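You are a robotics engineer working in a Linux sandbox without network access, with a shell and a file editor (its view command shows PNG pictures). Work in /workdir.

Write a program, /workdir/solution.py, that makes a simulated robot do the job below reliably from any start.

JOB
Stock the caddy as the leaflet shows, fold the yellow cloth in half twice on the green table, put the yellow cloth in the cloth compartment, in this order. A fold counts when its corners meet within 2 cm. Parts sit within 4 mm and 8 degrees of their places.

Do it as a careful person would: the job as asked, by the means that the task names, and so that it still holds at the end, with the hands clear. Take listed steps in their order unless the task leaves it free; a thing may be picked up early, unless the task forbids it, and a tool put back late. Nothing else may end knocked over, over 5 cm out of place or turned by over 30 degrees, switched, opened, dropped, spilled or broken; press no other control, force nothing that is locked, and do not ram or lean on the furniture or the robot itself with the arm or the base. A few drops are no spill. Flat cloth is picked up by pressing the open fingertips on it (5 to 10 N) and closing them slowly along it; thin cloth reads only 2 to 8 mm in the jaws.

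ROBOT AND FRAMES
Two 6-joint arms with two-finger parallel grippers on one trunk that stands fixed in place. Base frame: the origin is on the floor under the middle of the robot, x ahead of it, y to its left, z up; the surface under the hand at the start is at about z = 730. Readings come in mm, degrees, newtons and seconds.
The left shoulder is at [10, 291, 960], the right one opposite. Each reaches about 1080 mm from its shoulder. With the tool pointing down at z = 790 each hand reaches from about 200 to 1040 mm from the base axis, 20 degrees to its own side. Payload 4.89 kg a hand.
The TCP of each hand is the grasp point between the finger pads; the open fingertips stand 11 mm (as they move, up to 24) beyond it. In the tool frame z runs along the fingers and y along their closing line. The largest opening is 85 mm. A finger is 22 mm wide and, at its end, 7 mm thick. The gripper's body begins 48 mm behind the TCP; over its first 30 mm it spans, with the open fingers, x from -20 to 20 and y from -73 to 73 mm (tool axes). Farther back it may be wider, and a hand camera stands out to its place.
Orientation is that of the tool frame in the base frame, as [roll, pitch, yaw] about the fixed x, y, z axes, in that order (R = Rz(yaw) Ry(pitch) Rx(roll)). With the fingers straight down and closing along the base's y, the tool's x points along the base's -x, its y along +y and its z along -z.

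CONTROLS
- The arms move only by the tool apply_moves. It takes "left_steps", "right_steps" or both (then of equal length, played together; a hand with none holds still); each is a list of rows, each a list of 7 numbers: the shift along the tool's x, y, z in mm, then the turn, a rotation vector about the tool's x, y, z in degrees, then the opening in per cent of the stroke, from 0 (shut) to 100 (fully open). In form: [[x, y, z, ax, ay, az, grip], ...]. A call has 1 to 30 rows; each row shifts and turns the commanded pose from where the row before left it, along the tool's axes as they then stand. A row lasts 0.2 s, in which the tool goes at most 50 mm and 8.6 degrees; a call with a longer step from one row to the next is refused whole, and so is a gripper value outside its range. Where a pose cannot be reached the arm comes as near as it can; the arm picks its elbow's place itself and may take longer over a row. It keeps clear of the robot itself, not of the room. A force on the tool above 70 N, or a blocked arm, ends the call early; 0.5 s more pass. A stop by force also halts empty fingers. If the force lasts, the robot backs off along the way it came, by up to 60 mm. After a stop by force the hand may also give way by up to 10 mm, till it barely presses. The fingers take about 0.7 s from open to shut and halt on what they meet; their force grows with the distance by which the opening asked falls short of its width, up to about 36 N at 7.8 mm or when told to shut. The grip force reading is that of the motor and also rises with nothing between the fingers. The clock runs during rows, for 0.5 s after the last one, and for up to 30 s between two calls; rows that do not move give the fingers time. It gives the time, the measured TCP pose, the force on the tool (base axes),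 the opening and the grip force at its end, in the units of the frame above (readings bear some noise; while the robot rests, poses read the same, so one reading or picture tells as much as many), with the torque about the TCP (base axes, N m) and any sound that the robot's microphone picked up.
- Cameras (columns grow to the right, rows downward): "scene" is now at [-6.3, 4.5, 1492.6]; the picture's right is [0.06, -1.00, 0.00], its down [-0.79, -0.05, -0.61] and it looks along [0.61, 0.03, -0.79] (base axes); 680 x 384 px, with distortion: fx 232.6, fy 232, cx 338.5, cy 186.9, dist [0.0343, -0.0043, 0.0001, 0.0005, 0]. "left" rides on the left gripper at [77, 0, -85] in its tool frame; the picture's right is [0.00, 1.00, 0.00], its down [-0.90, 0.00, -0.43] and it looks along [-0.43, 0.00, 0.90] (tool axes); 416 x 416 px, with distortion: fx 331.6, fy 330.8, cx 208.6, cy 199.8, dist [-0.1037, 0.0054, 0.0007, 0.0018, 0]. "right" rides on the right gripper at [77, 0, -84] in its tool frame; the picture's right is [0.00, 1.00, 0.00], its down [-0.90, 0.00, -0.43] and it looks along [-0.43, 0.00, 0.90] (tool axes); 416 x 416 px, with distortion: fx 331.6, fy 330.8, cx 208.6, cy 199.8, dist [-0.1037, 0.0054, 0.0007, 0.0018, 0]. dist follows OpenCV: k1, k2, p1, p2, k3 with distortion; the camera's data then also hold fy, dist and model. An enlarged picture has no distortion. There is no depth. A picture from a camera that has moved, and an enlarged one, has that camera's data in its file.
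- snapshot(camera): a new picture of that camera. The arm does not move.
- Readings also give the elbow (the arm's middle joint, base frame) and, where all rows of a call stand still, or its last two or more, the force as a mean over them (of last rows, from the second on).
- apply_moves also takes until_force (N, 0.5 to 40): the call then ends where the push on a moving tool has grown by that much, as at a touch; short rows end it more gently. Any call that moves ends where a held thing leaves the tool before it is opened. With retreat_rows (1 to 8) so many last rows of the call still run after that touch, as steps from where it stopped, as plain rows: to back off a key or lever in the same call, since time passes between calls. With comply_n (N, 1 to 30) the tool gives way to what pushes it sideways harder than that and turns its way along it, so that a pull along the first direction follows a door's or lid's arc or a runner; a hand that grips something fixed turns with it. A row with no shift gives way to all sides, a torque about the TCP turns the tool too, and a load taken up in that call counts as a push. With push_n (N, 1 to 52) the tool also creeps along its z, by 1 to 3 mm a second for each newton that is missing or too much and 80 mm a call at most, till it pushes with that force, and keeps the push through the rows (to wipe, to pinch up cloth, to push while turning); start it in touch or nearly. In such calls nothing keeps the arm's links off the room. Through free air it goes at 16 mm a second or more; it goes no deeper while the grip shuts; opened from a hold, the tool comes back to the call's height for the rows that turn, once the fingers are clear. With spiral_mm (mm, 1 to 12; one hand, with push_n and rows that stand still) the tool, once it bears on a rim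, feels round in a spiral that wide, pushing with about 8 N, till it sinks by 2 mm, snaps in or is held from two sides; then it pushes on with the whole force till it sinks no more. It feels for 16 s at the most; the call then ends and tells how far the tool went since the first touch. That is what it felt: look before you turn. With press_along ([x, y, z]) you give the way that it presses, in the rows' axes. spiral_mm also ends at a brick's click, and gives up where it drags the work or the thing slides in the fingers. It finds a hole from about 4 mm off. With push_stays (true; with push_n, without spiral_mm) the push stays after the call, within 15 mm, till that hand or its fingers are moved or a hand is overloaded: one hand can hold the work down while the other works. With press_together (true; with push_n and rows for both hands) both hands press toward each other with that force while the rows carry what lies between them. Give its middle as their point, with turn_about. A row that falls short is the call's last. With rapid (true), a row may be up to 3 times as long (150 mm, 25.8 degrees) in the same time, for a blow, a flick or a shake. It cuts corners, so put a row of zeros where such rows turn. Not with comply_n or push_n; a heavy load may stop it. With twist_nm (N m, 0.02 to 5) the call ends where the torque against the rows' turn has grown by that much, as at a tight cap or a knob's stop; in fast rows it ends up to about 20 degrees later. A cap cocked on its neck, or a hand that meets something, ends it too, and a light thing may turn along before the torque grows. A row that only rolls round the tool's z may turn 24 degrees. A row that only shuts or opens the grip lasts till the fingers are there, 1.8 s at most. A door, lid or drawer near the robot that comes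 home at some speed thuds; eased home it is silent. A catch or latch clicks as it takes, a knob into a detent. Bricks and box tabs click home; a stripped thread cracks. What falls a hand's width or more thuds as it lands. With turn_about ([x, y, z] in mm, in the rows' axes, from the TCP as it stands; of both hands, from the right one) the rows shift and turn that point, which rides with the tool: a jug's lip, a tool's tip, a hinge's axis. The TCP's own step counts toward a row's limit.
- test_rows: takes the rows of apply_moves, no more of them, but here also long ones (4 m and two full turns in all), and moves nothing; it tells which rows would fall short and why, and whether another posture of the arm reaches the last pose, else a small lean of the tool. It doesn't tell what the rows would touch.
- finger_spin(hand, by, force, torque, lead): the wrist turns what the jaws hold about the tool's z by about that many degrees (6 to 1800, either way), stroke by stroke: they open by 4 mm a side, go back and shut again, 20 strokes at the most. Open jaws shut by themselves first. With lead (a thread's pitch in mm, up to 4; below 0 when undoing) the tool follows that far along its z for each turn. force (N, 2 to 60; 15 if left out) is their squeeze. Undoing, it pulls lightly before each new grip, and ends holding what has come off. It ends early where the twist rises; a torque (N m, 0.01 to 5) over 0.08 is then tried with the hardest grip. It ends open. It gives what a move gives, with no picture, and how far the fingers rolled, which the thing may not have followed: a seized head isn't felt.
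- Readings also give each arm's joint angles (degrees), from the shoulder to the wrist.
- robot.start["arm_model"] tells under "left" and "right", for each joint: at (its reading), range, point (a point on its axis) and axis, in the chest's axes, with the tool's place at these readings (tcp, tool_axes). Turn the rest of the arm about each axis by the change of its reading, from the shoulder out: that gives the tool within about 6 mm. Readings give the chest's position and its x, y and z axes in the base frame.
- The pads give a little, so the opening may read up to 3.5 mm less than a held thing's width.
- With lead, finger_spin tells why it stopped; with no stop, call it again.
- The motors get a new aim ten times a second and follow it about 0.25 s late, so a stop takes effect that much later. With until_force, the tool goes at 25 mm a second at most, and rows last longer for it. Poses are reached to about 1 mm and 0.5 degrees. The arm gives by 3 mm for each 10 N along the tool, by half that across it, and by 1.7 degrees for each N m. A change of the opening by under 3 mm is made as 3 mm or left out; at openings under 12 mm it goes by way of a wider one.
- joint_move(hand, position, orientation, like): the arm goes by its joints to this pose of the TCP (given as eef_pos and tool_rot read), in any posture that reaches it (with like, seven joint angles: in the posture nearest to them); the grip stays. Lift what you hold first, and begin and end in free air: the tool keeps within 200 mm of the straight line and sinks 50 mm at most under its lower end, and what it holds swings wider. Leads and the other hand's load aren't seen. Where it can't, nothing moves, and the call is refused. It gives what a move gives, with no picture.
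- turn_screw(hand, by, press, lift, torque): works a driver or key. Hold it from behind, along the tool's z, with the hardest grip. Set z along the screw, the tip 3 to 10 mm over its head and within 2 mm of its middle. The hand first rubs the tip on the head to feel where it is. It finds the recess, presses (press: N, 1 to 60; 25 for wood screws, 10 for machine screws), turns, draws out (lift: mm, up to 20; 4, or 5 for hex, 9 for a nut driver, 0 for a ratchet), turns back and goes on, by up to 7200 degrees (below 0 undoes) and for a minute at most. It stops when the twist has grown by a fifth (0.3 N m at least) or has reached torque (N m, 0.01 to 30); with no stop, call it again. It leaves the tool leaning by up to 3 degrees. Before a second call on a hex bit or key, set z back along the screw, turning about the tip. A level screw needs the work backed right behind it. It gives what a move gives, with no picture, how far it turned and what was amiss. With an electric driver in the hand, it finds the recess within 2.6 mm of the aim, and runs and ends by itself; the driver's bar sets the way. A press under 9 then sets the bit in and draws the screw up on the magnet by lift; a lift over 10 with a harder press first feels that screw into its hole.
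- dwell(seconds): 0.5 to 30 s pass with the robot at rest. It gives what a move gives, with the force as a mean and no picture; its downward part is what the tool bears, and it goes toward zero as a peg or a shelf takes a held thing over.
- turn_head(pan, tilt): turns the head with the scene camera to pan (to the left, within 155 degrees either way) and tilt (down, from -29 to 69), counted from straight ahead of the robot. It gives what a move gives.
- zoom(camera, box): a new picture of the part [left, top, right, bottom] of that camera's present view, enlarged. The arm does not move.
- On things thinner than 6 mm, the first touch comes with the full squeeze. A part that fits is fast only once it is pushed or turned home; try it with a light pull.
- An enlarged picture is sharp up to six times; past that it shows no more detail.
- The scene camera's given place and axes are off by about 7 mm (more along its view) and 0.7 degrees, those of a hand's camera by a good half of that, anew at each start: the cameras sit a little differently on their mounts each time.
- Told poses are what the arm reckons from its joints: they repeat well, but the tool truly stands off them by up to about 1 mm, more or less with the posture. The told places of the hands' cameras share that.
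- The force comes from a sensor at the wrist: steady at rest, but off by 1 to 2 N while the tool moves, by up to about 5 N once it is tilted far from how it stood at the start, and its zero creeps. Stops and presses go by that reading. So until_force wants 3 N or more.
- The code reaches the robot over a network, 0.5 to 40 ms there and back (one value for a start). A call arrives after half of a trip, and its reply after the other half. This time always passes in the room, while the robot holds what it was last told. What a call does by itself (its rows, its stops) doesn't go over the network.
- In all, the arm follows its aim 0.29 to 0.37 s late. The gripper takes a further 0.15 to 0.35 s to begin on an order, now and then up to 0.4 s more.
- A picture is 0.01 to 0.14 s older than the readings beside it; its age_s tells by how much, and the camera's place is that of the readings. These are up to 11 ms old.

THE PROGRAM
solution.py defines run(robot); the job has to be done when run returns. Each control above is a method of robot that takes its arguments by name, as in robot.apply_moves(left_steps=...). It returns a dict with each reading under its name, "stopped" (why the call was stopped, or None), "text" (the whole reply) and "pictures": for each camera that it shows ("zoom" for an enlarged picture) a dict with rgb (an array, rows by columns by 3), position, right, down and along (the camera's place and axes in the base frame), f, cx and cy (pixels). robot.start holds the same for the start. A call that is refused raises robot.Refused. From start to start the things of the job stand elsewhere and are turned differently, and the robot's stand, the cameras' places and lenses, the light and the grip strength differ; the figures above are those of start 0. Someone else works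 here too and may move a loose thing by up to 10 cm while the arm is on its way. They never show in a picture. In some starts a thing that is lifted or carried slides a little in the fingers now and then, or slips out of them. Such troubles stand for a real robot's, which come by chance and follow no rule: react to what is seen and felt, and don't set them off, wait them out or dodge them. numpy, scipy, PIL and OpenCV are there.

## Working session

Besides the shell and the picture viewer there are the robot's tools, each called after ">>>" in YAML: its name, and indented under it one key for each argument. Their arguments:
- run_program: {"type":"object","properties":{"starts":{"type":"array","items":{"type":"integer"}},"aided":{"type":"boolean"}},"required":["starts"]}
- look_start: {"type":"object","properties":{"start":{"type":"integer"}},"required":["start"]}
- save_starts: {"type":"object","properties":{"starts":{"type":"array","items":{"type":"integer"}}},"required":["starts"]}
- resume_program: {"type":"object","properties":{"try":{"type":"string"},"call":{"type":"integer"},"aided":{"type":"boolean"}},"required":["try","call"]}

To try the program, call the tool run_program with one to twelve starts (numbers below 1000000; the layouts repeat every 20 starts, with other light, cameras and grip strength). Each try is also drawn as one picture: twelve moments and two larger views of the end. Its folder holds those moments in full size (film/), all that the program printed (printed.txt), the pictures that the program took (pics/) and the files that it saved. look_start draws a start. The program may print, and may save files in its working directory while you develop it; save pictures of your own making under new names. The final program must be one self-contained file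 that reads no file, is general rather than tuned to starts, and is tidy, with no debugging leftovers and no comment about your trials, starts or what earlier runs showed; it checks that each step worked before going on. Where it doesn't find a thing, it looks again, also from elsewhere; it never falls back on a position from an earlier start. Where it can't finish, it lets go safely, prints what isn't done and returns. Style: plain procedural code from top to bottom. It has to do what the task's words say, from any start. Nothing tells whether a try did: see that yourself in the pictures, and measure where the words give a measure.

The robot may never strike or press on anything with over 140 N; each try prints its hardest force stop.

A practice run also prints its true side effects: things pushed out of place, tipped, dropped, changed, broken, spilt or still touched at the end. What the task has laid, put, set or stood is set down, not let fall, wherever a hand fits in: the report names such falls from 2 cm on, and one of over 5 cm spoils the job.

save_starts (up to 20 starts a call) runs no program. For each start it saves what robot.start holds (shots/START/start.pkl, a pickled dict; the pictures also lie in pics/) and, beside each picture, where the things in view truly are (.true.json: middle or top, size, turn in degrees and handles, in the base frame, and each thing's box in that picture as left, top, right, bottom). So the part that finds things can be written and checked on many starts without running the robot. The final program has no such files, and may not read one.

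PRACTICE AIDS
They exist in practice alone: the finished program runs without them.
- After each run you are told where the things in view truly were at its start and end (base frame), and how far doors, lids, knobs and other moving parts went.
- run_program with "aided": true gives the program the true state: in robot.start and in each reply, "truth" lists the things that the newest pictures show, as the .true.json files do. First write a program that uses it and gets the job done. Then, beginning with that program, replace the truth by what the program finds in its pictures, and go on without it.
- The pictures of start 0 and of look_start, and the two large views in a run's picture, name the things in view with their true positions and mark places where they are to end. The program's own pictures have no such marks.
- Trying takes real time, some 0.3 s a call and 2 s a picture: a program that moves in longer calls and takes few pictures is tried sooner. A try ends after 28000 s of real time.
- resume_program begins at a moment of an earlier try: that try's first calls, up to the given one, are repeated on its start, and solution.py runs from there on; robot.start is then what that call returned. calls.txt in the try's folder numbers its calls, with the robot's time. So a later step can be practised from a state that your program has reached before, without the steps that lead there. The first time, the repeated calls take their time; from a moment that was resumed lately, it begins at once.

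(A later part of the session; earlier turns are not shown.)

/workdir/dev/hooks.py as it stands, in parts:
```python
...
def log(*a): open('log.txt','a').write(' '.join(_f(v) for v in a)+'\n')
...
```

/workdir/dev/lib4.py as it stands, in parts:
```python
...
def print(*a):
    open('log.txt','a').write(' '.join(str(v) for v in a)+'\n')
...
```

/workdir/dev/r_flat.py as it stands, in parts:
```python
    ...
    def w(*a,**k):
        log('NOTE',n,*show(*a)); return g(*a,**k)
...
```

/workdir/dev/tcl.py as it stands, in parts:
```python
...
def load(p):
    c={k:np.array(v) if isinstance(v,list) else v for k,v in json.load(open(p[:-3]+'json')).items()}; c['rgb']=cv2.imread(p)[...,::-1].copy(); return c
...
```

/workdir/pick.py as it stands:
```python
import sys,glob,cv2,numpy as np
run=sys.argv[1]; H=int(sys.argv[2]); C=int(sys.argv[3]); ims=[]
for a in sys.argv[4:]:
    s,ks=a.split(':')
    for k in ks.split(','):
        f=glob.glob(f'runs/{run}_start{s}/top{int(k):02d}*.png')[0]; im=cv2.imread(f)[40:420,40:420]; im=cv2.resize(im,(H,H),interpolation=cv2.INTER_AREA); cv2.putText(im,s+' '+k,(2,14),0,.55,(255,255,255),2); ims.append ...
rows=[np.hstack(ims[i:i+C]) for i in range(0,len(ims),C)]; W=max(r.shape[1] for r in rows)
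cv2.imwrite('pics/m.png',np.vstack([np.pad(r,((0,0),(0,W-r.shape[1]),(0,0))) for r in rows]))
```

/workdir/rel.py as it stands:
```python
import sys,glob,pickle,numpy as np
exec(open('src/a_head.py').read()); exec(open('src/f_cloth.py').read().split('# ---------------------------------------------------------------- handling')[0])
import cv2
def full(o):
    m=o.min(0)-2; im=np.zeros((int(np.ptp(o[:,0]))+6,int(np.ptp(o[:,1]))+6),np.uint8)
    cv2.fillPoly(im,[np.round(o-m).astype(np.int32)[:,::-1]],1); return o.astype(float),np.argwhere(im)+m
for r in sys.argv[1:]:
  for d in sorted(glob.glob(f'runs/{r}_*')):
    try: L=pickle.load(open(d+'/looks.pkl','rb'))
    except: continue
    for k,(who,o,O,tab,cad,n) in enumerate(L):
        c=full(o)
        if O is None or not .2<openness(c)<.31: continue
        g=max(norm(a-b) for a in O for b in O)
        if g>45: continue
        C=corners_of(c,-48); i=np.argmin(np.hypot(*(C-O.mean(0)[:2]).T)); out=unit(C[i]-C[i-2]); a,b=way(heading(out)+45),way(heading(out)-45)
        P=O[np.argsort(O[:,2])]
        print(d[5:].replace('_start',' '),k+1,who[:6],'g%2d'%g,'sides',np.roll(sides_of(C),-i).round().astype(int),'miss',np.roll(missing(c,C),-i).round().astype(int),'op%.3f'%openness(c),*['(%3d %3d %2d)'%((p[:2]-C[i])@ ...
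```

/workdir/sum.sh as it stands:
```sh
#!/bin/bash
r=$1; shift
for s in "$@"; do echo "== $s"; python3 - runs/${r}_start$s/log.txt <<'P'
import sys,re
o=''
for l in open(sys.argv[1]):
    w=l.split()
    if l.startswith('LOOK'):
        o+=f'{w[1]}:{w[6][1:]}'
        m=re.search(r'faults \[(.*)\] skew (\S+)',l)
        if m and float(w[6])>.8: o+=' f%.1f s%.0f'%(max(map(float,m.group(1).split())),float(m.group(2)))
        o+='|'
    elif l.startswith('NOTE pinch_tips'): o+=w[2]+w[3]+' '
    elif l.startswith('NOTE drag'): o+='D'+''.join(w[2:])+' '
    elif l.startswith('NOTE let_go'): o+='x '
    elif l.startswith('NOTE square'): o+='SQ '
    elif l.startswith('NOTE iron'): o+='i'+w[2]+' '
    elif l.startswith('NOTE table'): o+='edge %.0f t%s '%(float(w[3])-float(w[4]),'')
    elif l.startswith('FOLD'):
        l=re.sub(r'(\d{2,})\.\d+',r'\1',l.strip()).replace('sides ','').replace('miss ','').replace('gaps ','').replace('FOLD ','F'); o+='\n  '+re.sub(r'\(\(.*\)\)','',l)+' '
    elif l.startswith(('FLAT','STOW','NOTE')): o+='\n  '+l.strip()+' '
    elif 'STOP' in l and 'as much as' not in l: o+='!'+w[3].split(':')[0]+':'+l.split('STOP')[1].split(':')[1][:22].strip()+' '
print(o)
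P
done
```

```bash
cd /workdir; ./sum.sh 073 140 142 143 146 147 148 150 151 152 154 156 157; python3 rel.py 073
```

```text
== 140
edge -9 t 1:.32|D x 2:.44|D x 3:.40|^tt 4:.52|^tt x 5:.27|^tt 6:.59|^rr 7:.91 f2.1 s-10|SQ 8:.93 f1.4 s-4|i-138 i-44 i42 i136 9:.91 f1.6 s-9|SQ 10:.93 f1.2 s-3|i-46 i41 i134 11:.93 f1.4 s-4|^rr 12:.93 f2.9 s0|i-50 i41 i129 
== 142
edge -9 t 1:.20|D x 2:.34|^rt 3:.70|^rr 4:.99 f1.1 s-6|SQ 5:.99 f1.0 s-2|
  FLAT 137.7 (275 268 272 270 385 382) -2.5 6:.50|
  F1 4 True 169 [273 135 275 135] [-0.07 1.35 0.30 2.4] 0.50 seam 10 (275 12 274 18 276 274) 7:.25|
  F2 12 False 196 [131 135 143 142] [8.5 1.8 1.9 -0.06] 0.25 seam 38 (20 24 26 1 27 20)  DM x 8:.42|vtt !stretch_edge:the held thing left t x 9:.49|^rr 10:.99 f0.9 s-1|
  FLAT 278.7 (270 271 275 271 388 381) -0.98 11:.50|
  F1 4 True 310 [273 136 274 134] [0.24 1.6 -0.26 0.15] 0.50 seam 4 (275 27 275 29 279 274) 12:.24|
  F2 12 True 338 [132 133 131 135] [5.9 0.19 4.2 0.33] 0.24 seam 15 (13 28 17 25 27 31)  
  NOTE wipe_corners 13:.42|
  F2 8 False 357 [131 180 194 212] [-2.8 8.7 29 11] 0.42 seam 74 (51 92 234 225 125 252)  D x 14:.51|^tt 
== 143
edge -7 t 1:.28|D x 2:.39|^tt 3:.76|^rt 4:.98 f1.5 s12|SQ 5:.99 f1.3 s3|i-40 6:.99 f1.2 s0|7:.99 f1.6 s3|^rr 8:.99 f1.3 s-0|i-49 9:.99 f1.4 s-3|^rr 10:.99 f1.2 s2|i-46 11:.99 f1.1 s2|i-46 12:.99 f1.6 s4|13:.99 f0.9 s2|
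  FLAT 257.1 (273 271 266 279 385 385) 1.5 14:.50|
  F1 4 True 293 [271 131 278 136] [1.5 -0.42 -1.43 1.30] 0.50 seam 11 (8 273 6 279 281 271) 15:.25|
  F2 12 True 323 [135 136 138 139] [2.1 1.5 1.02 4.6] 0.25 seam 19 (2 19 4 19 20 18)  
  NOTE wipe_corners 16:.25|
  F2 8 True 344 [136 136 135 137] [2.0 2.3 0.60 2.3] 0.25 seam 15 (4 10 4 12 12 10)  17:.25|
  F2 12 True 372 [138 135 136 138] [3.7 1.29 2.4 1.39] 0.25 seam 4 (4 13 4 13 15 12)  
  STOW scoop True [421.2 225.0] 450.5 0 3.0 (5 4 6 10 9 6) 18:.24|
  F2 0 False 416 [132 133 138 135] [1.8 4.2 2.1 4.0] 0.24 seam 12 (5 13 7 11 14 10)  [72 68 12] [5.6 4.7] 
== 146
edge -10 t 1:.26|D x 2:.43|^tt 3:.65|^tt 4:.67|^rr 5:.90 f5.8 s30|^rr 6:.99 f1.3 s-7|SQ 7:.00 f1.0 s-1|
  FLAT 199.2 (268 273 274 274 386 385) -1.06 8:.50|
  F1 4 True 239 [272 136 274 135] [0.61 0.75 0.51 0.85] 0.50 seam 6 (270 6 275 8 275 269) !carry_cloth:the held thing left t x 9:.20|
  F2 12 False 271 [97 165 110 127] [-1.39 10 13 -0.06] 0.20 seam 50 (103 6 103 9 109 97)  D x 10:.50|^tt 11:.47|12:.47|D x x 13:.35|vtt 
== 147
edge -8 t 1:.23|D x 2:.27|vrt 3:.44|D x x 4:.31|^rt 5:.37|D x x 6:.36|vrr 7:.90 f2.9 s5|i-137 i-41 i46 i137 8:.90 f4.1 s14|^rr 9:.96 f3.0 s11|i-41 i50 i140 10:.98 f2.4 s11|SQ 11:.92 f3.6 s21|12:.92 f4.0 s22|^rr 
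== 148
edge -9 t 1:.30|D x 2:.35|vtr 3:.47|4:.46|D x 5:.42|vtt 6:.59|^tt x 7:.31|D x 8:.38|vtt 9:.46|^tr 10:.91 f4.1 s24|SQ 11:.96 f3.0 s11|i-47 i42 12:.98 f1.0 s6|SQ 13:.99 f0.9 s3|
  FLAT 324.6 (272 272 271 277 389 384) 2.9 14:.49|
  F1 4 True 356 [267 132 276 134] [-1.6 -1.9 0.71 2.9] 0.49 seam 4 (12 273 6 276 281 268) 15:.25|
  F2 12 True 384 [133 137 138 135] [1.29 1.8 2.3 4.0] 0.25 seam 15 (14 12 6 23 23 10)  
  NOTE wipe_corners 16:.24|
  F2 8 True 405 [136 135 131 134] [0.64 3.5 1.38 0.86] 0.24 seam 13 (11 10 7 11 7 7)  17:.25|
  F2 12 True 432 [134 136 135 135] [2.5 0.39 3.1 2.1] 0.25 seam 20 (10 10 7 12 7 7)  
  STOW scoop True [318.0 130.8] 349.8 0 3.3 (8 5 11 13 4 6) 18:.24|
  F2 0 True 473 [127 137 137 130] [0.77 4.0 3.7 2.3] 0.24 seam 8 (8 9 12 14 11 6)  [71 63 5.0] [5.4 -1.41] 
== 150
edge -8 t 1:.23|D x 2:.42|vtt 3:.45|D x 4:.42|^tt 5:.36|D x 6:.39|^tt 7:.69|^rr 8:.98 f3.8 s-12|i46 9:.98 f4.4 s-11|10:.98 f4.5 s-12|^rr 11:.98 f3.4 s13|i136 12:.98 f1.0 s2|
  FLAT 306.0 (266 271 270 267 386 372) 1.5 13:.50|
  F1 4 True 346 [274 135 274 136] [1.36 0.56 1.04 -2.0] 0.50 seam 12 (253 30 268 16 272 250) 14:.25|
  F2 12 True 376 [135 137 139 136] [0.62 1.41 1.02 3.4] 0.25 seam 19 (22 26 15 7 19 21)  
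  NOTE wipe_corners 15:.24|
  F2 8 True 397 [138 136 131 133] [1.8 3.2 0.84 1.8] 0.24 seam 19 (27 24 15 14 11 14)  16:.25|
  F2 12 True 424 [134 138 136 132] [3.0 0.91 2.9 0.48] 0.25 seam 23 (33 29 15 13 14 21)  
  STOW scoop True [471.9 205.2] 500.6 12 4.5 (40 38 12 14 2 28) 17:.25|
  F2 0 False 468 [134 136 136 136] [3.9 4.5 -2.6 1.9] 0.25 seam 14 (36 36 12 11 9 26)  [67 64 8.2] [8.0 4.1] 
== 151
edge -8 t 1:.22|D x 2:.42|^tt x 3:.24|DM x 4:.35|vtt 5:.34|D x 6:.37|vtt 7:.57|^tt 8:.68|^rt 9:.75|^rr 10:.97 f3.1 s-5|i43 11:.98 f2.7 s-2|^rr 12:.99 f1.7 s-3|i47 i136 13:.00 f0.9 s4|
  FLAT 370.1 (273 270 270 274 385 383) 4.0 14:.50|
  F1 4 True 404 [274 135 276 136] [1.7 0.60 2.3 -1.49] 0.50 seam 4 (272 22 270 9 278 264) 15:.25|
  F2 12 True 432 [132 135 135 141] [1.23 1.6 -0.08 5.7] 0.25 seam 15 (12 15 18 8 19 9)  
  NOTE wipe_corners 16:.24|
  F2 8 True 451 [133 133 129 139] [0.49 2.2 -0.85 2.7] 0.24 seam 9 (7 10 13 7 10 8)  17:.25|
  F2 12 True 479 [142 134 132 131] [3.7 1.46 1.8 -1.04] 0.25 seam 13 (9 12 19 7 17 9)  
  STOW scoop True [319.0 188.4] 350.6 12 3.1 (8 6 21 14 8 17) 18:.24|
  F2 0 True 521 [130 133 134 135] [1.5 1.30 3.3 3.2] 0.24 seam 5 (9 12 17 15 16 13)  [62 71 9.2] [-0.51 4.6] 
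== 152
edge -8 t 1:.23|D x 2:.38|^tt 3:.60|^rt 4:.79|^rr 5:.98 f0.7 s-7|SQ 6:.99 f0.6 s-4|
  FLAT 171.5 (270 274 273 271 388 382) -3.9 7:.50|
  F1 4 True 206 [272 133 275 135] [0.57 -0.84 -0.97 0.27] 0.50 seam 5 (19 275 13 269 276 268) 8:.25|
  F2 12 True 234 [132 137 132 138] [1.26 1.11 1.30 3.5] 0.25 seam 22 (2 14 16 28 16 28)  
  NOTE wipe_corners 9:.29|
  F2 8 False 253 [189 130 161 112] [-3.0 24 11 0.14] 0.29 seam 65 (21 70 221 181 72 166)  D x 10:.39|^tt 11:.44|^tr 12:.84 f10.4 s21|^rr 13:.98 f1.0 s-7|SQ 
== 154
edge -8 t 1:.33|D x 2:.43|^tt 3:.73|^rr 4:.97 f4.8 s19|i-40 5:.97 f5.1 s17|6:.97 f4.9 s16|^rr 7:.97 f4.6 s-18|i-133 8:.99 f1.3 s0|i-44 i46 9:.99 f1.2 s-1|
  FLAT 217.5 (271 273 275 271 389 381) -1.02 10:.50|
  F1 4 True 255 [272 133 275 135] [0.78 -0.49 -1.7 1.6] 0.50 seam 5 (10 273 6 271 275 269) 11:.27|
  F2 12 True 283 [128 141 154 147] [6.2 1.6 5.6 7.4] 0.27 seam 22 (40 29 3 15 16 28)  
  NOTE wipe_corners 12:.24|
  F2 8 False 303 [184 211 97 100] [1.9 52 3.1 -7.4] 0.24 seam 41 (52 43 19 53 72 34)  D x 13:.20|D x 14:.30|vtt 15:.41|vtt 
== 156
edge -8 t 1:.24|D x 2:.37|vrt 3:.56|^rr 4:.98 f1.6 s8|SQ 5:.99 f1.3 s2|i-131 6:.98 f0.7 s7|SQ 7:.99 f0.6 s3|
  FLAT 175.9 (270 275 265 275 388 380) 3.0 8:.49|
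  F1 4 True 209 [274 134 275 132] [0.08 -0.13 1.7 -1.7] 0.49 seam 6 (13 272 17 276 277 272) 9:.25|
  F2 12 True 239 [136 136 138 140] [1.18 0.69 1.7 5.1] 0.25 seam 22 (10 23 7 17 24 17)  
  NOTE wipe_corners 10:.25|
  F2 8 True 259 [136 134 136 138] [1.7 1.6 0.71 4.4] 0.25 seam 17 (8 12 6 10 11 9)  11:.25|
  F2 12 True 288 [141 135 133 137] [4.9 1.11 1.6 0.07] 0.25 seam 12 (13 22 6 12 16 16)  
  STOW scoop True [419.0 228.2] 449.4 0 3.3 (12 10 2 10 8 10) 12:.24|
  F2 0 False 333 [131 134 136 134] [1.5 4.8 0.94 3.6] 0.24 seam 24 (11 12 4 11 13 9)  [69 66 7.0] [3.6 3.6] DM x 13:.39|^tt 14:.36|^tr 
== 157
edge -9 t 1:.20|D x 2:.35|^tt 3:.39|D x 4:.36|^tt 5:.25|D x 6:.34|^tt 7:.61|^rr 8:.78|vrr 9:.96 f2.1 s-3|i-46 i45 i132 10:.93 f3.5 s-15|SQ 11:.95 f3.5 s-6|^rr 12:.98 f0.7 s4|
  FLAT 366.2 (270 268 272 262 384 374) 4.0 13:.50|
  F1 4 True 403 [271 134 278 137] [0.75 -0.09 0.87 1.6] 0.50 seam 11 (275 15 271 27 277 269) 14:.27|
  F2 12 True 433 [148 140 140 140] [14 4.4 5.1 -1.43] 0.27 seam 14 (22 8 41 27 15 46)  
  NOTE wipe_corners 15:.27|
  F2 8 False 452 [151 139 139 136] [11 7.3 2.4 -2.1] 0.27 seam 17 (24 4 51 28 27 49)  
073 142 7 run g27 sides [142 131 136 144] miss [0 8 2 2] op0.255 (-21  -4  1) (-21  -4  1) (  3  -1  9) (-16  -7 20)
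073 142 12 run g30 sides [136 133 134 132] miss [0 6 0 4] op0.239 ( -3 -25  1) ( -3   1 10) (  3  -5 18) ( -6 -27 18)
073 143 15 run g20 sides [139 135 137 138] miss [5 2 2 1] op0.253 ( -3  -3  8) (  0  -5 10) (-16  -1 20) (-17   0 20)
073 143 16 run g12 sides [137 136 136 136] miss [2 2 2 1] op0.250 ( -3   0  5) (  0  -1  7) ( -7   0 14) ( -7   3 15)
073 143 17 put_aw g14 sides [138 136 136 138] miss [4 1 2 1] op0.253 ( -3  -2  4) (  0  -2  5) ( -7  -2 15) ( -9   1 15)
073 143 18 put_aw g14 sides [135 132 134 138] miss [4 2 4 2] op0.245 ( -6   0 13) (  0  -1 14) (-10   3 22) ( -8  -1 23)
073 148 15 run g23 sides [136 134 137 139] miss [4 1 2 2] op0.250 ( -5   0  1) (  0   0  3) (-10  -1  9) (-12   1 23)
073 148 16 run g11 sides [134 137 135 131] miss [1 1 3 1] op0.242 ( -5   4  1) (  1   2  2) ( -7  -2  4) (  1   1  9)
073 148 17 put_aw g11 sides [135 136 135 135] miss [3 0 3 2] op0.245 ( -8   2 -1) ( -1   1  1) (-11  -1  3) ( -2   0  8)
073 148 18 put_aw g13 sides [130 127 137 138] miss [2 1 4 4] op0.238 (-11   2  7) (  0   2  8) ( -7   1 11) ( -3   2 18)
073 150 14 run g25 sides [137 136 138 139] miss [3 1 1 1] op0.254 (-20 -15  1) (  2  -5  8) (-11   0 12) (-13  -2 18)
073 150 15 run g26 sides [134 139 137 131] miss [2 2 3 1] op0.245 (-20 -13  1) (  1  -1  2) (-11  -4  9) (  1  -3 13)
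073 150 16 put_aw g33 sides [135 139 137 132] miss [3 1 3 0] op0.247 (-24 -14 -8) (  0   0 -3) (-11  -2  5) (  0  -2 11)
073 150 17 put_aw g36 sides [137 134 136 136] miss [ 2  4  4 -3] op0.249 (-32 -14  7) (  0  -1 13) (-11  -3 16) ( -1  -4 21)
073 151 15 run g19 sides [142 133 136 135] miss [6 1 2 0] op0.250 ( -5  -8  7) (  2  -8  9) ( -6   0 10) ( -9  -5 24)
073 151 16 run g13 sides [140 134 134 130] miss [ 3  0  2 -1] op0.243 ( -5  -6  5) (  1  -5  7) ( -2   0  8) (  0  -3 17)
073 151 17 put_aw g18 sides [142 134 133 132] miss [ 4  1  2 -1] op0.245 ( -5  -6 -1) (  1  -5  0) ( -3   0  5) ( -2  -3 17)
073 151 18 put_aw g16 sides [136 130 133 134] miss [3 2 1 3] op0.240 (  3  -5 11) (-11  -5 11) ( -2   1 14) ( -4  -1 25)
073 152 8 run g27 sides [138 133 137 133] miss [4 1 1 1] op0.246 (  0  -2  5) (  0  -2  7) ( -4  -2 20) (-19  -8 25)
073 154 11 run g39 sides [148 128 141 155] miss [7 6 2 6] op0.270 (-17 -10  1) (-17  -7  2) ( -5  -1  7) (-42 -13 15)
073 156 9 run g23 sides [140 136 136 139] miss [5 1 1 2] op0.255 ( -7  -6  1) (  0  -5  8) (-14  -1 15) (-20  -1 19)
073 156 10 run g12 sides [139 136 135 136] miss [4 2 2 1] op0.250 ( -5  -6  1) (  0  -5  6) ( -8   0  6) ( -8  -1 12)
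073 156 11 put_aw g21 sides [141 136 134 138] miss [5 1 2 0] op0.253 ( -7  -8 -10) (  1  -5 -2) ( -8  -2  5) ( -8  -3 11)
073 156 12 put_aw g12 sides [134 132 134 136] miss [4 2 5 1] op0.242 ( -8  -1  7) (  1  -1 11) ( -8   1 15) ( -8   0 19)
```

```bash
cd /workdir && for s in 142 152 154 143 156; do echo == $s; grep -A18 "NOTE wipe" runs/073_start$s/log.txt | head -19 | cut -c1-200 | grep -v snap; done
```

```text
== 142
NOTE wipe_corners
#137 343.6 appl touch:1313 (l [548.6 324.0 774.2] F [-0.60 -0.50 0.50] w 0.00 gf 19) (r [533.0 245.0 775.9] F [1.20 -0.40 -0.50] w 0.00 gf 19)
   C ((538 387 18) (548 386 10) (528 368 1) (528 364 18))
#138 345.2 appl press:1279 (l [548.7 324.1 758.7] F [-0.70 -0.70 0.50] w 0.00 gf 18) (r [532.6 245.1 760.6] F [1.30 0.20 -0.40] w 0.00 gf 19)
   C ((538 387 18) (548 386 10) (528 368 1) (528 364 18))
#139 346.2 appl press:1279 (l [548.8 324.2 757.9] F [-0.50 -0.30 0.90] w 0.00 gf 19) (r [532.8 245.0 759.7] F [1.6 1.00 -0.60] w 0.00 gf 19)
   C ((537 387 19) (548 385 11) (528 368 1) (528 363 18))
#140 347.2 appl press:1279 (l [548.8 324.2 757.5] F [-0.50 -0.80 2.6] w 0.00 gf 19) (r [532.8 244.9 758.0] F [1.40 0.40 -0.10] w 0.00 gf 19)
   C ((537 387 19) (548 385 12) (528 368 1) (527 363 19))
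#141 348.2 appl press:1279 (l [548.9 324.0 757.1] F [-0.90 -0.70 3.4] w 0.00 gf 18) (r [532.9 244.9 757.7] F [1.40 0.10 2.2] w 0.00 gf 19)
   C ((536 387 19) (548 385 12) (528 368 1) (527 363 19))
#142 351.4 appl wipe_corners:1681 (l [544.2 387.6 757.1] F [0.50 -37.2 14.0] w 0.00 gf 18) (r [531.1 255.0 757.7] F [2.0 30.9 2.9] w 0.00 gf 19)
   C ((533 420 1) (546 409 0) (526 382 0) (525 409 16))
#143 352.4 appl wipe_corners:1682 (l [543.1 387.4 834.4] F [-0.40 -27.0 -0.10] w 0.00 gf 19) (r [531.5 255.6 836.1] F [1.00 27.3 -0.90] w 0.00 gf 18)
   C ((532 403 12) (544 397 6) (523 374 1) (518 412 82))
#144 357.0 appl look_down:1097 (l [564.1 292.9 1111.9] F [-1.20 0.20 -0.10] w 85.2 gf 0) (r [536.3 -38.5 995.1] F [-0.10 0.70 0.20] w 85.2 gf 0)
   C ((491 298 2) (532 268 4) (616 305 1) (525 520 12))
LOOK 13 run t 357.0 open 0.42 sides [131.7 180.5 194.1 212.9] miss [-2.8 8.7 29.1 11.5] gaps (51 92 234 225 125 252)
== 152
NOTE wipe_corners
#99 239.3 appl touch:1313 (l [591.5 294.0 774.5] F [0.00 -0.50 -0.50] w 0.00 gf 22) (r [590.1 212.4 775.9] F [0.60 -0.40 -0.20] w 0.00 gf 21)
   C ((574 352 5) (573 353 7) (577 349 20) (585 336 25))
#100 240.9 appl press:1279 (l [591.5 292.5 758.9] F [-0.40 -0.60 -0.30] w 0.00 gf 22) (r [591.1 212.3 761.5] F [0.00 -0.60 -0.30] w 0.00 gf 21)
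   C ((574 352 5) (573 353 7) (577 349 20) (585 336 25))
#101 242.0 appl press:1279 (l [591.5 292.4 757.7] F [0.20 -0.60 0.00] w 0.00 gf 22) (r [591.3 212.4 759.2] F [0.60 -0.40 0.00] w 0.00 gf 21)
   C ((574 352 5) (573 353 7) (577 349 21) (585 336 25))
#102 243.1 appl press:1279 (l [591.5 292.4 757.2] F [-0.20 -0.60 1.10] w 0.00 gf 22) (r [591.4 212.2 758.3] F [0.10 -0.10 0.10] w 0.00 gf 21)
   C ((574 352 6) (573 353 7) (577 349 20) (585 336 24))
#103 244.1 appl press:1279 (l [591.3 292.4 757.0] F [-0.30 -0.90 2.0] w 0.00 gf 22) (r [591.4 212.1 757.9] F [0.80 -0.10 1.30] w 0.00 gf 21)
   C ((574 352 6) (573 353 7) (577 349 20) (586 336 24))
#104 245.2 appl press:1279 (l [591.3 292.4 757.0] F [-0.10 -0.50 2.3] w 0.00 gf 22) (r [591.4 212.1 757.8] F [0.80 0.00 2.2] w 0.00 gf 21)
   C ((574 352 6) (573 353 7) (577 349 20) (586 336 24))
#105 248.4 appl wipe_corners:1681 (l [573.9 354.1 757.4] F [6.6 -33.7 11.8] w 0.00 gf 22) (r [587.5 221.9 757.8] F [-3.7 27.6 4.3] w 0.00 gf 21)
   C ((566 376 0) (566 377 1) (566 383 5) (582 386 26))
#106 249.5 appl wipe_corners:1682 (l [573.1 354.2 834.3] F [5.1 -25.4 -0.70] w 0.00 gf 22) (r [586.9 223.0 835.7] F [-4.2 24.0 -0.70] w 0.00 gf 20)
   C ((570 363 5) (569 364 6) (569 368 12) (577 386 69))
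#107 253.9 appl look_down:1097 (l [615.5 258.5 1111.4] F [0.20 -0.30 -1.30] w 85.1 gf 0) (r [585.6 -73.9 994.7] F [0.40 -0.10 -0.20] w 85.1 gf 0)
   C ((598 226 13) (589 209 4) (529 245 4) (629 48 1))
== 154
NOTE wipe_corners
#116 289.6 appl touch:1313 (l [590.7 254.8 776.0] F [0.00 0.50 -0.30] w 0.00 gf 28) (r [581.9 173.8 776.2] F [0.40 -0.60 0.20] w 0.00 gf 27)
   C ((582 312 7) (601 278 15) (585 297 1) (587 299 2))
#117 291.2 appl press:1279 (l [589.9 254.7 758.7] F [0.20 0.10 0.20] w 0.00 gf 27) (r [583.0 173.6 759.8] F [0.80 -0.20 0.00] w 0.00 gf 27)
   C ((582 312 7) (601 278 13) (585 297 1) (587 299 2))
#118 292.2 appl press:1279 (l [589.9 254.9 758.1] F [-0.20 0.40 0.50] w 0.00 gf 28) (r [583.0 173.8 759.3] F [0.90 -0.60 0.20] w 0.00 gf 27)
   C ((582 312 7) (601 278 12) (585 297 1) (587 299 2))
#119 293.2 appl press:1279 (l [590.0 254.9 757.1] F [0.20 0.30 2.5] w 0.00 gf 27) (r [583.1 173.5 758.4] F [0.80 -0.30 1.9] w 0.00 gf 27)
   C ((582 312 7) (601 278 12) (585 297 1) (587 299 2))
#120 294.2 appl press:1279 (l [590.0 254.9 757.1] F [0.00 0.20 2.7] w 0.00 gf 27) (r [582.6 173.4 758.3] F [2.1 -0.10 3.9] w 0.00 gf 27)
   C ((582 312 7) (601 278 12) (585 297 1) (587 299 2))
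#121 297.4 appl wipe_corners:1681 (l [577.3 318.0 756.8] F [2.3 -35.7 7.8] w 0.00 gf 27) (r [580.0 184.1 758.2] F [0.20 29.8 6.1] w 0.00 gf 28)
   C ((576 341 1) (593 326 13) (583 313 0) (584 315 1))
#122 298.4 appl wipe_corners:1682 (l [577.3 317.5 835.8] F [1.20 -25.9 -1.00] w 0.00 gf 27) (r [580.4 185.1 835.9] F [-0.50 26.2 -0.60] w 0.00 gf 27)
   C ((577 334 7) (591 324 91) (583 313 2) (585 314 3))
#123 303.0 appl look_down:1097 (l [615.2 208.5 1111.9] F [0.10 0.70 -0.20] w 85.1 gf 0) (r [585.3 -121.0 995.1] F [0.50 -0.20 -0.80] w 85.1 gf 0)
   C ((537 274 6) (580 255 29) (609 274 3) (590 272 1))
LOOK 12 run t 303.0 open 0.24 sides [184.4 211.8 97.1 100.9] miss [1.9 52.6 3.1 -7.4] gaps (52 43 19 53 72 34)
== 143
NOTE wipe_corners
#136 328.9 appl touch:1313 (l [604.8 329.7 775.6] F [0.20 -0.20 0.50] w 0.00 gf 19) (r [589.6 248.6 775.8] F [0.90 0.00 0.30] w 0.00 gf 20)
   C ((610 380 20) (608 379 20) (594 388 10) (597 387 8))
#137 330.6 appl press:1279 (l [603.9 328.6 759.0] F [0.40 -0.30 -0.40] w 0.00 gf 19) (r [591.0 248.9 760.4] F [0.60 -0.30 0.10] w 0.00 gf 20)
   C ((610 380 19) (608 379 20) (594 389 10) (597 387 8))
#138 331.6 appl press:1279 (l [604.0 328.8 757.1] F [0.10 -0.10 0.00] w 0.00 gf 19) (r [591.1 248.9 759.3] F [0.70 0.20 0.20] w 0.00 gf 21)
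   C ((610 379 19) (608 379 20) (594 389 10) (597 387 8))
#139 332.7 appl press:1279 (l [603.9 328.5 756.6] F [-0.10 0.20 1.10] w 0.00 gf 20) (r [591.0 248.8 757.8] F [0.80 0.30 1.40] w 0.00 gf 20)
   C ((611 379 19) (609 378 20) (594 389 9) (597 387 8))
#140 333.8 appl press:1279 (l [603.9 328.6 756.4] F [0.30 -0.10 2.4] w 0.00 gf 19) (r [590.9 248.7 757.6] F [0.80 0.30 2.9] w 0.00 gf 20)
   C ((611 379 19) (609 379 19) (594 389 9) (597 387 8))
#141 334.9 appl press:1279 (l [604.0 328.6 756.2] F [-0.30 0.10 4.9] w 0.00 gf 20) (r [590.9 248.7 757.6] F [1.20 0.40 3.1] w 0.00 gf 20)
   C ((611 379 19) (609 379 19) (594 389 9) (597 387 7))
#142 338.2 appl wipe_corners:1681 (l [596.9 400.8 755.2] F [0.90 -7.6 9.1] w 0.00 gf 19) (r [590.9 249.5 757.5] F [0.90 3.0 7.8] w 0.00 gf 20)
   C ((597 417 0) (599 396 0) (595 393 0) (598 390 0))
#143 339.3 appl wipe_corners:1682 (l [596.7 403.0 840.2] F [0.00 -0.20 -0.60] w 0.00 gf 19) (r [590.8 248.8 839.2] F [1.30 -0.50 -0.50] w 0.00 gf 20)
   C ((604 389 15) (601 386 14) (595 391 7) (598 389 5))
#144 344.0 appl look_down:1097 (l [619.5 291.8 1119.5] F [-0.40 0.10 -0.30] w 85.1 gf 0) (r [595.9 -36.2 991.4] F [0.60 1.30 0.20] w 85.1 gf 0)
   C ((604 389 15) (601 386 14) (595 391 7) (598 389 5))
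== 156
NOTE wipe_corners
#103 244.5 appl touch:1313 (l [599.2 382.3 776.2] F [0.50 -0.60 0.70] w 0.00 gf 31) (r [586.2 300.6 774.4] F [1.9 -0.20 -1.00] w 0.00 gf 31)
   C ((589 440 8) (593 434 1) (606 428 19) (602 432 15))
#104 246.2 appl press:1279 (l [599.5 380.8 759.1] F [0.70 -0.10 0.50] w 0.00 gf 32) (r [586.2 300.4 761.5] F [2.0 0.20 -0.80] w 0.00 gf 31)
   C ((589 440 8) (593 434 1) (606 428 19) (602 432 15))
#105 247.3 appl press:1279 (l [599.5 380.9 757.4] F [0.70 -0.20 0.90] w 0.00 gf 31) (r [586.3 301.3 759.6] F [2.2 -0.10 -0.90] w 0.00 gf 31)
   C ((589 440 8) (593 434 1) (607 427 19) (603 431 15))
#106 248.4 appl press:1279 (l [599.6 381.0 756.9] F [0.70 -0.20 1.40] w 0.00 gf 32) (r [586.0 301.4 758.7] F [1.6 -0.20 -0.20] w 0.00 gf 31)
   C ((590 440 7) (593 434 1) (607 427 19) (603 431 15))
#107 249.5 appl press:1279 (l [599.6 381.0 756.6] F [0.50 -0.20 3.1] w 0.00 gf 32) (r [586.0 301.3 758.3] F [2.0 -0.20 1.00] w 0.00 gf 31)
   C ((590 440 7) (593 434 1) (606 427 19) (603 431 15))
#108 250.6 appl press:1279 (l [599.5 381.0 756.5] F [0.60 -0.40 3.4] w 0.00 gf 32) (r [586.0 301.3 758.2] F [2.3 -0.10 1.5] w 0.00 gf 31)
   C ((590 440 7) (593 434 1) (606 427 19) (603 431 15))
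#109 253.8 appl wipe_corners:1681 (l [592.1 454.0 755.2] F [1.9 -5.0 8.9] w 0.00 gf 32) (r [586.2 302.1 758.0] F [1.8 2.5 6.0] w 0.00 gf 30)
   C ((588 441 1) (591 434 0) (592 463 0) (596 439 1))
#110 254.9 appl wipe_corners:1682 (l [592.3 455.1 839.7] F [0.00 -0.40 -0.50] w 0.00 gf 31) (r [586.1 301.3 840.2] F [2.1 0.10 -1.30] w 0.00 gf 31)
   C ((588 441 6) (591 436 1) (596 437 12) (598 438 6))
#111 259.6 appl look_down:1097 (l [617.1 342.0 1119.4] F [0.40 0.10 0.70] w 85.1 gf 0) (r [589.8 16.1 992.1] F [0.60 0.00 0.30] w 85.1 gf 0)
   C ((588 441 6) (591 436 1) (596 437 12) (598 438 6))
```

```bash
cd /workdir && python3 pick.py 073 230 8 140:2,3,4,5,7,8,11,12 147:2,3,4,5,7,9,10,11 148:2,3,4,5,6,7,8,9 157:2,3,4,5,6,7,8,9 150:2,3,4,5,6,8,11,12 151:2,3,4,5,6,7,8,9
```

```text
(no output)
```

View /workdir/pics/m.png

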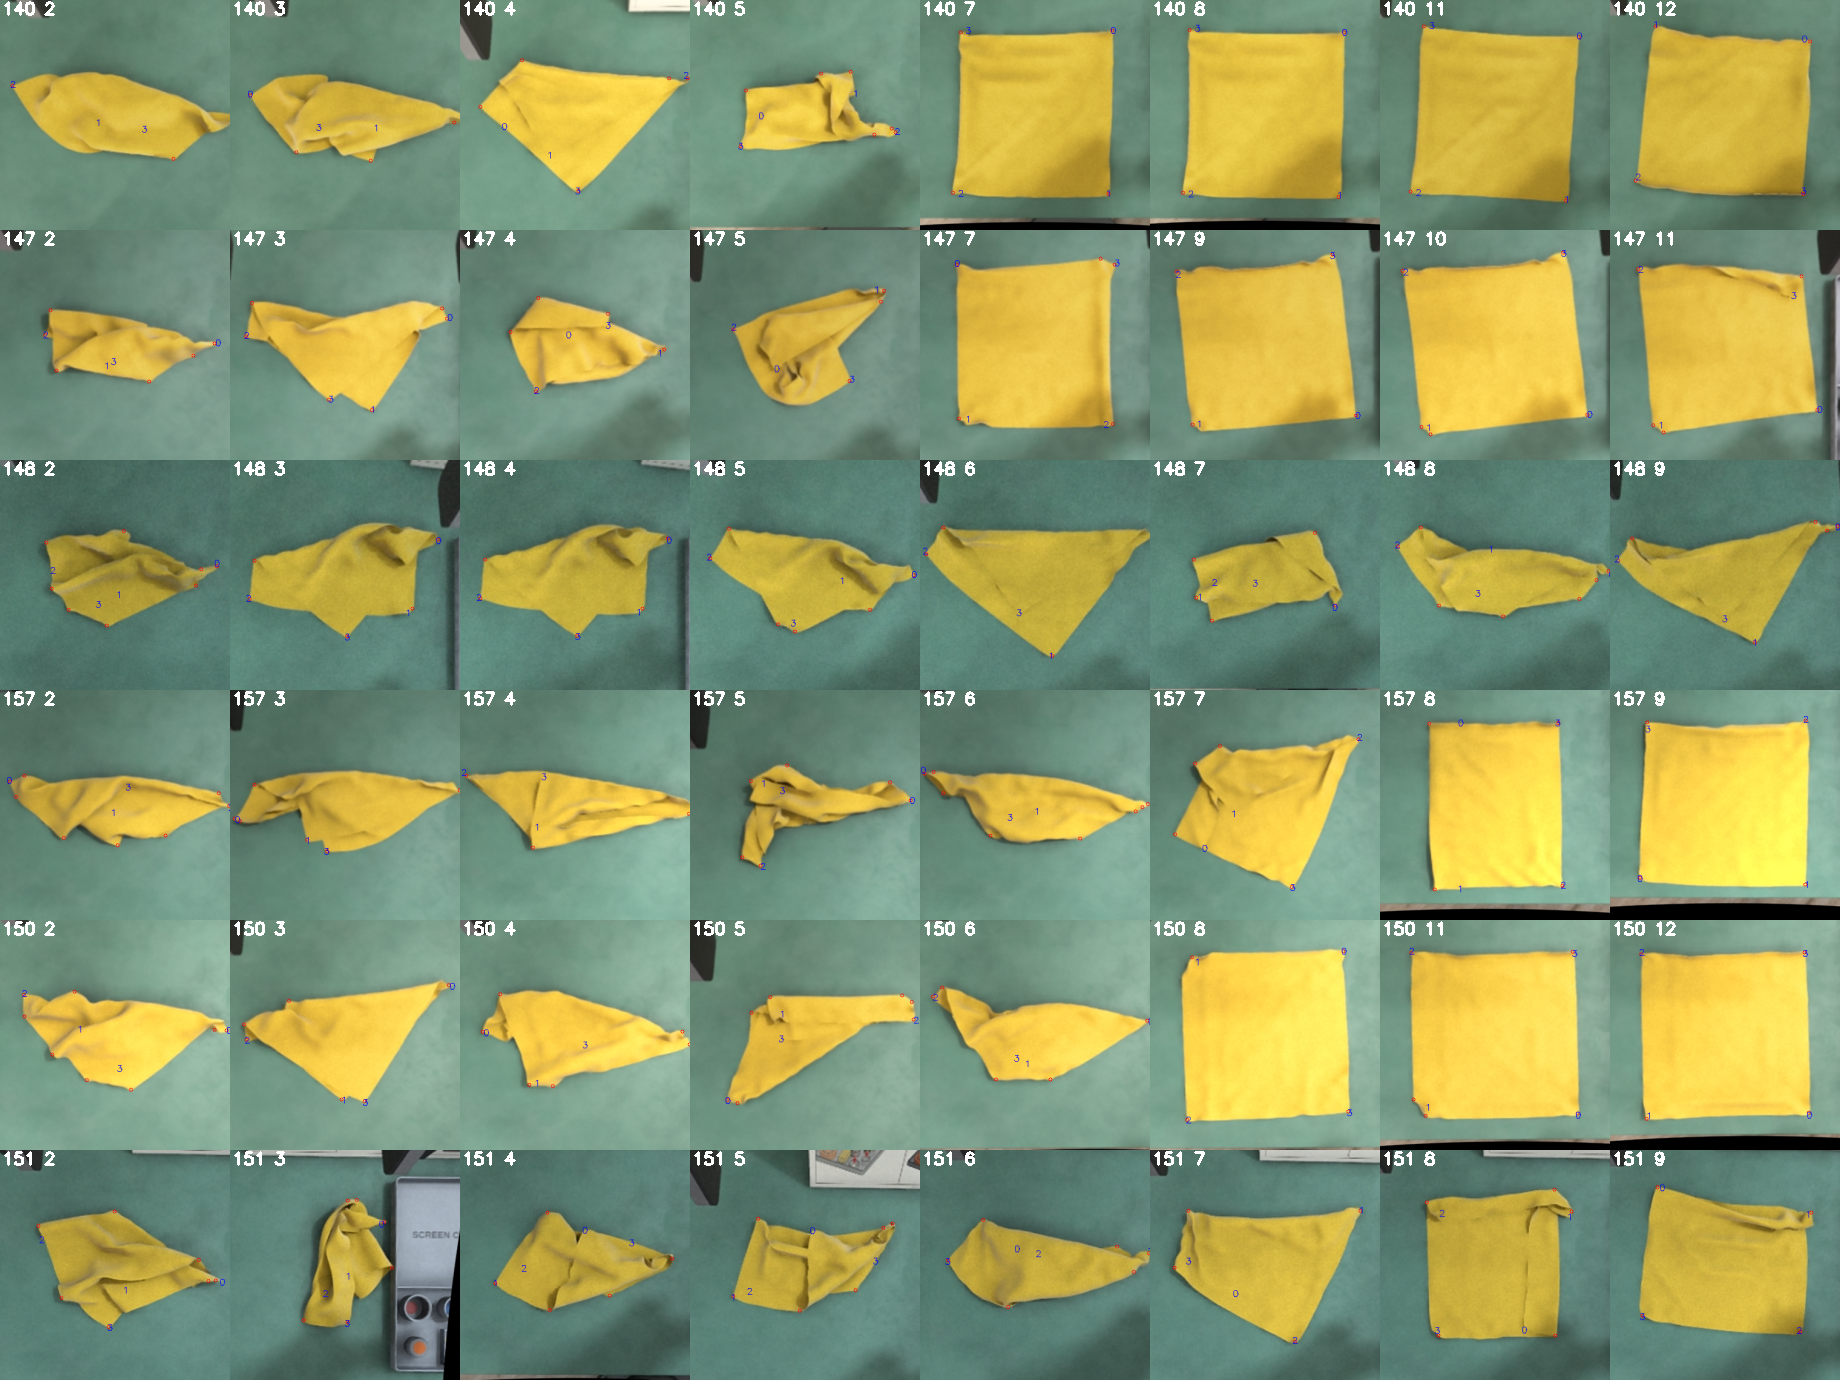

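```bash
cd /workdir && cat > f1.py <<'E'
import sys,glob,pickle,re,numpy as np
n=np.linalg.norm
for d in sorted(sum((glob.glob(f'runs/{r}_start*') for r in sys.argv[1:]),[])):
    try: L=pickle.load(open(d+'/looks.pkl','rb'))
    except Exception: continue
    lines=[l for l in open(d+'/log.txt') if l.startswith(('LOOK','FLAT','NOTE'))]
    hist=''
    for i,l in enumerate(lines):
        if l.startswith('NOTE'): w=l.split(); hist+=' '+{'pinch_tips':w[-2]+w[-1],'square_up':'SQ','iron':'i'+w[-1],'drag_out':'D'}.get(w[1],'')
        if l.startswith('FLAT'):
            k=int([x for x in lines[:i] if x.startswith('LOOK')][-1].split()[1])
            if k>=len(L): continue
            A,B=L[k-1][2],L[k][2]; o=np.argsort(A[:,0]); near=sorted(o[:2],key=lambda j:A[j,1]); far=sorted(o[2:],key=lambda j:A[j,1])
            if n(B[near[0]]-B[far[0]])>100: continue
            ah=np.array([np.cos(np.radians(222)),np.sin(np.radians(222))]); ac=np.array([-ah[1],ah[0]])
            print(d[5:].replace('_start',' '),k,'near z',(A[near,2]-730).astype(int),'far z',(A[far,2]-730).astype(int),'len',[int(n(A[a]-A[b])) for a,b in zip(near,far)],
              '| bottom lag',[int((B[a]-B[b])[:2]@ah) for a,b in zip(near,far)],'side',[int((B[a]-B[b])[:2]@ac) for a,b in zip(near,far)],'z',(B[near,2]-730).astype(int),(B[far,2]-730).astype(int),' '.join(hist.split()[-5:]))
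E
python3 f1.py 069 071 072 073; python3 seam2.py 073
```

```text
069 80 6 near z [4 1] far z [ 1 12] len [276, 268] | bottom lag [0, -3] side [4, 6] z [1 1] [ 2 13] D ^tt ^rr SQ SQ
069 82 6 near z [4 3] far z [17 11] len [266, 266] | bottom lag [-8, -6] side [8, 4] z [6 1] [20 14] D vrt ^rr SQ i-42
069 85 5 near z [1 3] far z [10 14] len [268, 267] | bottom lag [-3, -6] side [1, 4] z [7 1] [18 15] D vtt ^rr i138
069 88 11 near z [1 9] far z [1 1] len [273, 274] | bottom lag [3, 1] side [10, 7] z [6 1] [6 6] ^rr SQ i-45 i45 SQ
069 89 5 near z [5 2] far z [ 2 12] len [272, 264] | bottom lag [19, -4] side [10, 13] z [1 1] [ 3 13] D vrt ^rt i-40
069 90 9 near z [4 1] far z [12 12] len [272, 271] | bottom lag [-5, -8] side [3, 5] z [1 6] [16 18] i48 ^rr SQ i-136 SQ
069 91 5 near z [1 1] far z [11 12] len [270, 269] | bottom lag [31, 2] side [14, 20] z [1 1] [11 13] D ^tt ^rr i135
069 91 8 near z [1 2] far z [10 10] len [271, 272] | bottom lag [12, -1] side [6, 16] z [1 1] [11 12] ^tt ^rr i135 vrr SQ
069 94 9 near z [1 1] far z [11  5] len [268, 272] | bottom lag [0, 3] side [-2, -3] z [13 11] [18 13] ^tt ^rr i-43 SQ ^rr
069 95 11 near z [5 1] far z [ 8 13] len [273, 266] | bottom lag [-6, -3] side [6, 0] z [ 9 12] [20 18] ^rr i-137 ^rr i-44 i-43
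069 97 8 near z [1 4] far z [15  1] len [269, 276] | bottom lag [2, 1] side [0, -4] z [10  1] [15  1] i-42 i40 ^rr i-45 SQ
069 97 13 near z [1 3] far z [13  1] len [257, 272] | bottom lag [-7, 0] side [9, 7] z [8 1] [20  3] SQ ^rt ^rr SQ i142
071 101 5 near z [1 2] far z [15 12] len [270, 266] | bottom lag [-4, -3] side [5, 8] z [1 1] [15 13] D ^tt ^rr SQ
071 103 12 near z [1 1] far z [10 12] len [271, 269] | bottom lag [0, 0] side [-3, -1] z [12 12] [13 15] ^rr i-45 ^rr i-136 i-48
071 106 6 near z [4 1] far z [ 8 11] len [263, 273] | bottom lag [-5, 7] side [-11, -12] z [1 1] [10 14] D vtt D ^tt ^rr
071 106 14 near z [13  1] far z [ 5 10] len [273, 270] | bottom lag [-7, -2] side [3, -2] z [4 7] [ 7 13] D D ^tt ^rr i136
071 109 5 near z [1 7] far z [11 12] len [265, 266] | bottom lag [-4, -6] side [1, 4] z [6 1] [18 14] D vtt ^rr i-133 i137
071 109 13 near z [8 3] far z [13 13] len [267, 268] | bottom lag [-5, -6] side [2, 8] z [1 5] [20 19] D vtt ^rr i-132 SQ
071 111 13 near z [2 9] far z [10  9] len [274, 271] | bottom lag [0, -4] side [0, 0] z [6 5] [15 19] D ^rt ^rr SQ i-137
071 112 13 near z [11  6] far z [ 1 14] len [273, 268] | bottom lag [0, -11] side [-2, -1] z [1 3] [ 3 25] ^rt ^rr i-45 i44 SQ
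071 115 17 near z [13 13] far z [10 11] len [266, 264] | bottom lag [26, 27] side [-1, 0] z [1 1] [ 8 10] ^rr i138 i-132 i48 SQ
071 117 10 near z [1 1] far z [13 12] len [268, 268] | bottom lag [-9, -6] side [0, 6] z [9 7] [21 15] i-38 i52 ^rr i-46 i135
071 118 13 near z [14  7] far z [12 13] len [261, 268] | bottom lag [18, -19] side [4, 8] z [1 6] [17 32] vrr i-44 i44 ^rr SQ
071 119 22 near z [7 1] far z [ 8 13] len [272, 271] | bottom lag [-5, 0] side [1, 0] z [ 1 14] [19 16] i134 ^rr SQ i-42 SQ
072 120 5 near z [1 7] far z [13 11] len [269, 269] | bottom lag [-3, -3] side [4, 6] z [1 1] [13 12] D vtt ^rr SQ
072 121 6 near z [1 1] far z [11 12] len [270, 272] | bottom lag [-2, -3] side [0, 0] z [1 1] [13 15] ^rr i-150 i-53 i32 ^rr
072 121 14 near z [10  1] far z [13 14] len [267, 264] | bottom lag [4, -2] side [4, 3] z [ 8 11] [18 18] D ^tt ^tt i-33 SQ
072 122 16 near z [1 1] far z [13 13] len [269, 268] | bottom lag [0, -4] side [0, 0] z [11  9] [15 16] i135 ^rr i48 i136 SQ
072 124 5 near z [1 6] far z [14 13] len [267, 267] | bottom lag [-3, -5] side [4, 5] z [3 1] [17 15] D ^tt ^rr SQ
072 125 6 near z [1 6] far z [12 15] len [271, 266] | bottom lag [-3, -8] side [-3, 0] z [6 1] [13 21] ^rr i-136 i-46 i134 SQ
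072 125 13 near z [1 1] far z [3 1] len [276, 250] | bottom lag [0, 5] side [-2, -3] z [8 7] [9 2] SQ D vrt SQ SQ
072 128 9 near z [9 2] far z [13 13] len [267, 269] | bottom lag [-3, -5] side [0, 0] z [ 1 10] [16 16] vtt ^rt ^rt ^rr i-136
072 129 5 near z [4 2] far z [12 12] len [265, 271] | bottom lag [-3, -4] side [4, 5] z [1 1] [19 13] D ^tt ^rr SQ
072 131 6 near z [1 1] far z [ 4 11] len [272, 271] | bottom lag [-1, -5] side [-5, -1] z [1 2] [ 6 12] D ^rt i-40 SQ SQ
072 133 11 near z [ 9 10] far z [11 12] len [267, 268] | bottom lag [23, 24] side [1, 3] z [1 1] [12 13] i-44 i45 i134 i-46 i44
072 135 5 near z [1 1] far z [12 13] len [270, 269] | bottom lag [-1, -3] side [0, 5] z [6 1] [15 15] D ^tt ^rr SQ
072 137 6 near z [1 6] far z [7 1] len [270, 273] | bottom lag [0, 1] side [6, 9] z [6 1] [15  1] vtt ^rr i-40 i48 SQ
072 138 7 near z [1 1] far z [12 12] len [271, 267] | bottom lag [-1, -5] side [-1, -1] z [2 8] [13 15] ^rt ^rr SQ i-44 SQ
072 138 14 near z [ 1 11] far z [15  2] len [267, 272] | bottom lag [45, 9] side [19, 12] z [5 1] [15  2] ^tt ^rr i-41 i-40 i50
073 142 5 near z [3 5] far z [12 11] len [268, 270] | bottom lag [-2, -6] side [0, -1] z [1 1] [13 17] D ^rt ^rr SQ
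073 142 10 near z [9 5] far z [ 6 13] len [271, 271] | bottom lag [28, 23] side [-2, -2] z [1 1] [ 8 14] ^rr SQ D vtt ^rr
073 143 13 near z [1 1] far z [ 7 13] len [273, 266] | bottom lag [-1, -3] side [7, 1] z [ 9 12] [11 16] ^rr i-49 ^rr i-46 i-46
073 146 7 near z [3 1] far z [8 5] len [273, 273] | bottom lag [-2, -1] side [0, -5] z [2 8] [10 10] ^tt ^tt ^rr ^rr SQ
073 148 13 near z [7 1] far z [8 1] len [272, 271] | bottom lag [3, 0] side [7, 4] z [2 2] [10  5] ^tr SQ i-47 i42 SQ
073 150 12 near z [ 1 19] far z [12  2] len [267, 270] | bottom lag [-7, 6] side [3, 18] z [8 0] [22 23] ^tt ^rr i46 ^rr i136
073 151 13 near z [14  1] far z [8 8] len [270, 274] | bottom lag [-5, 2] side [6, 8] z [ 1 10] [21 13] ^rr i43 ^rr i47 i136
073 152 6 near z [1 1] far z [10 12] len [273, 270] | bottom lag [-1, -8] side [-7, -1] z [2 5] [13 22] D ^tt ^rt ^rr SQ
073 154 9 near z [17  1] far z [1 1] len [271, 275] | bottom lag [2, 4] side [-2, -4] z [1 8] [11  9] i-40 ^rr i-133 i-44 i46
073 156 7 near z [1 5] far z [13 11] len [265, 270] | bottom lag [-9, 0] side [0, 4] z [1 1] [15 13] vrt ^rr SQ i-131 SQ
073 157 12 near z [ 1 12] far z [13 12] len [268, 262] | bottom lag [-10, 22] side [2, 6] z [8 1] [19 14] i-46 i45 i132 SQ ^rr
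  13 073_start156 12 [ 9.  9. 25. 10. 10. 32.]
  14 073_start148 18 [ 7.  7.  7.  7.  7. 40.]
  14 073_start143 18 [ 8.  8. 11.  9.  9. 20.]
  17 073_start151 18 [ 5.  5.  5.  5.  5. 18.]
  36 073_start150 17 [ 9. 11. 14.  9. 12. 15.]
```

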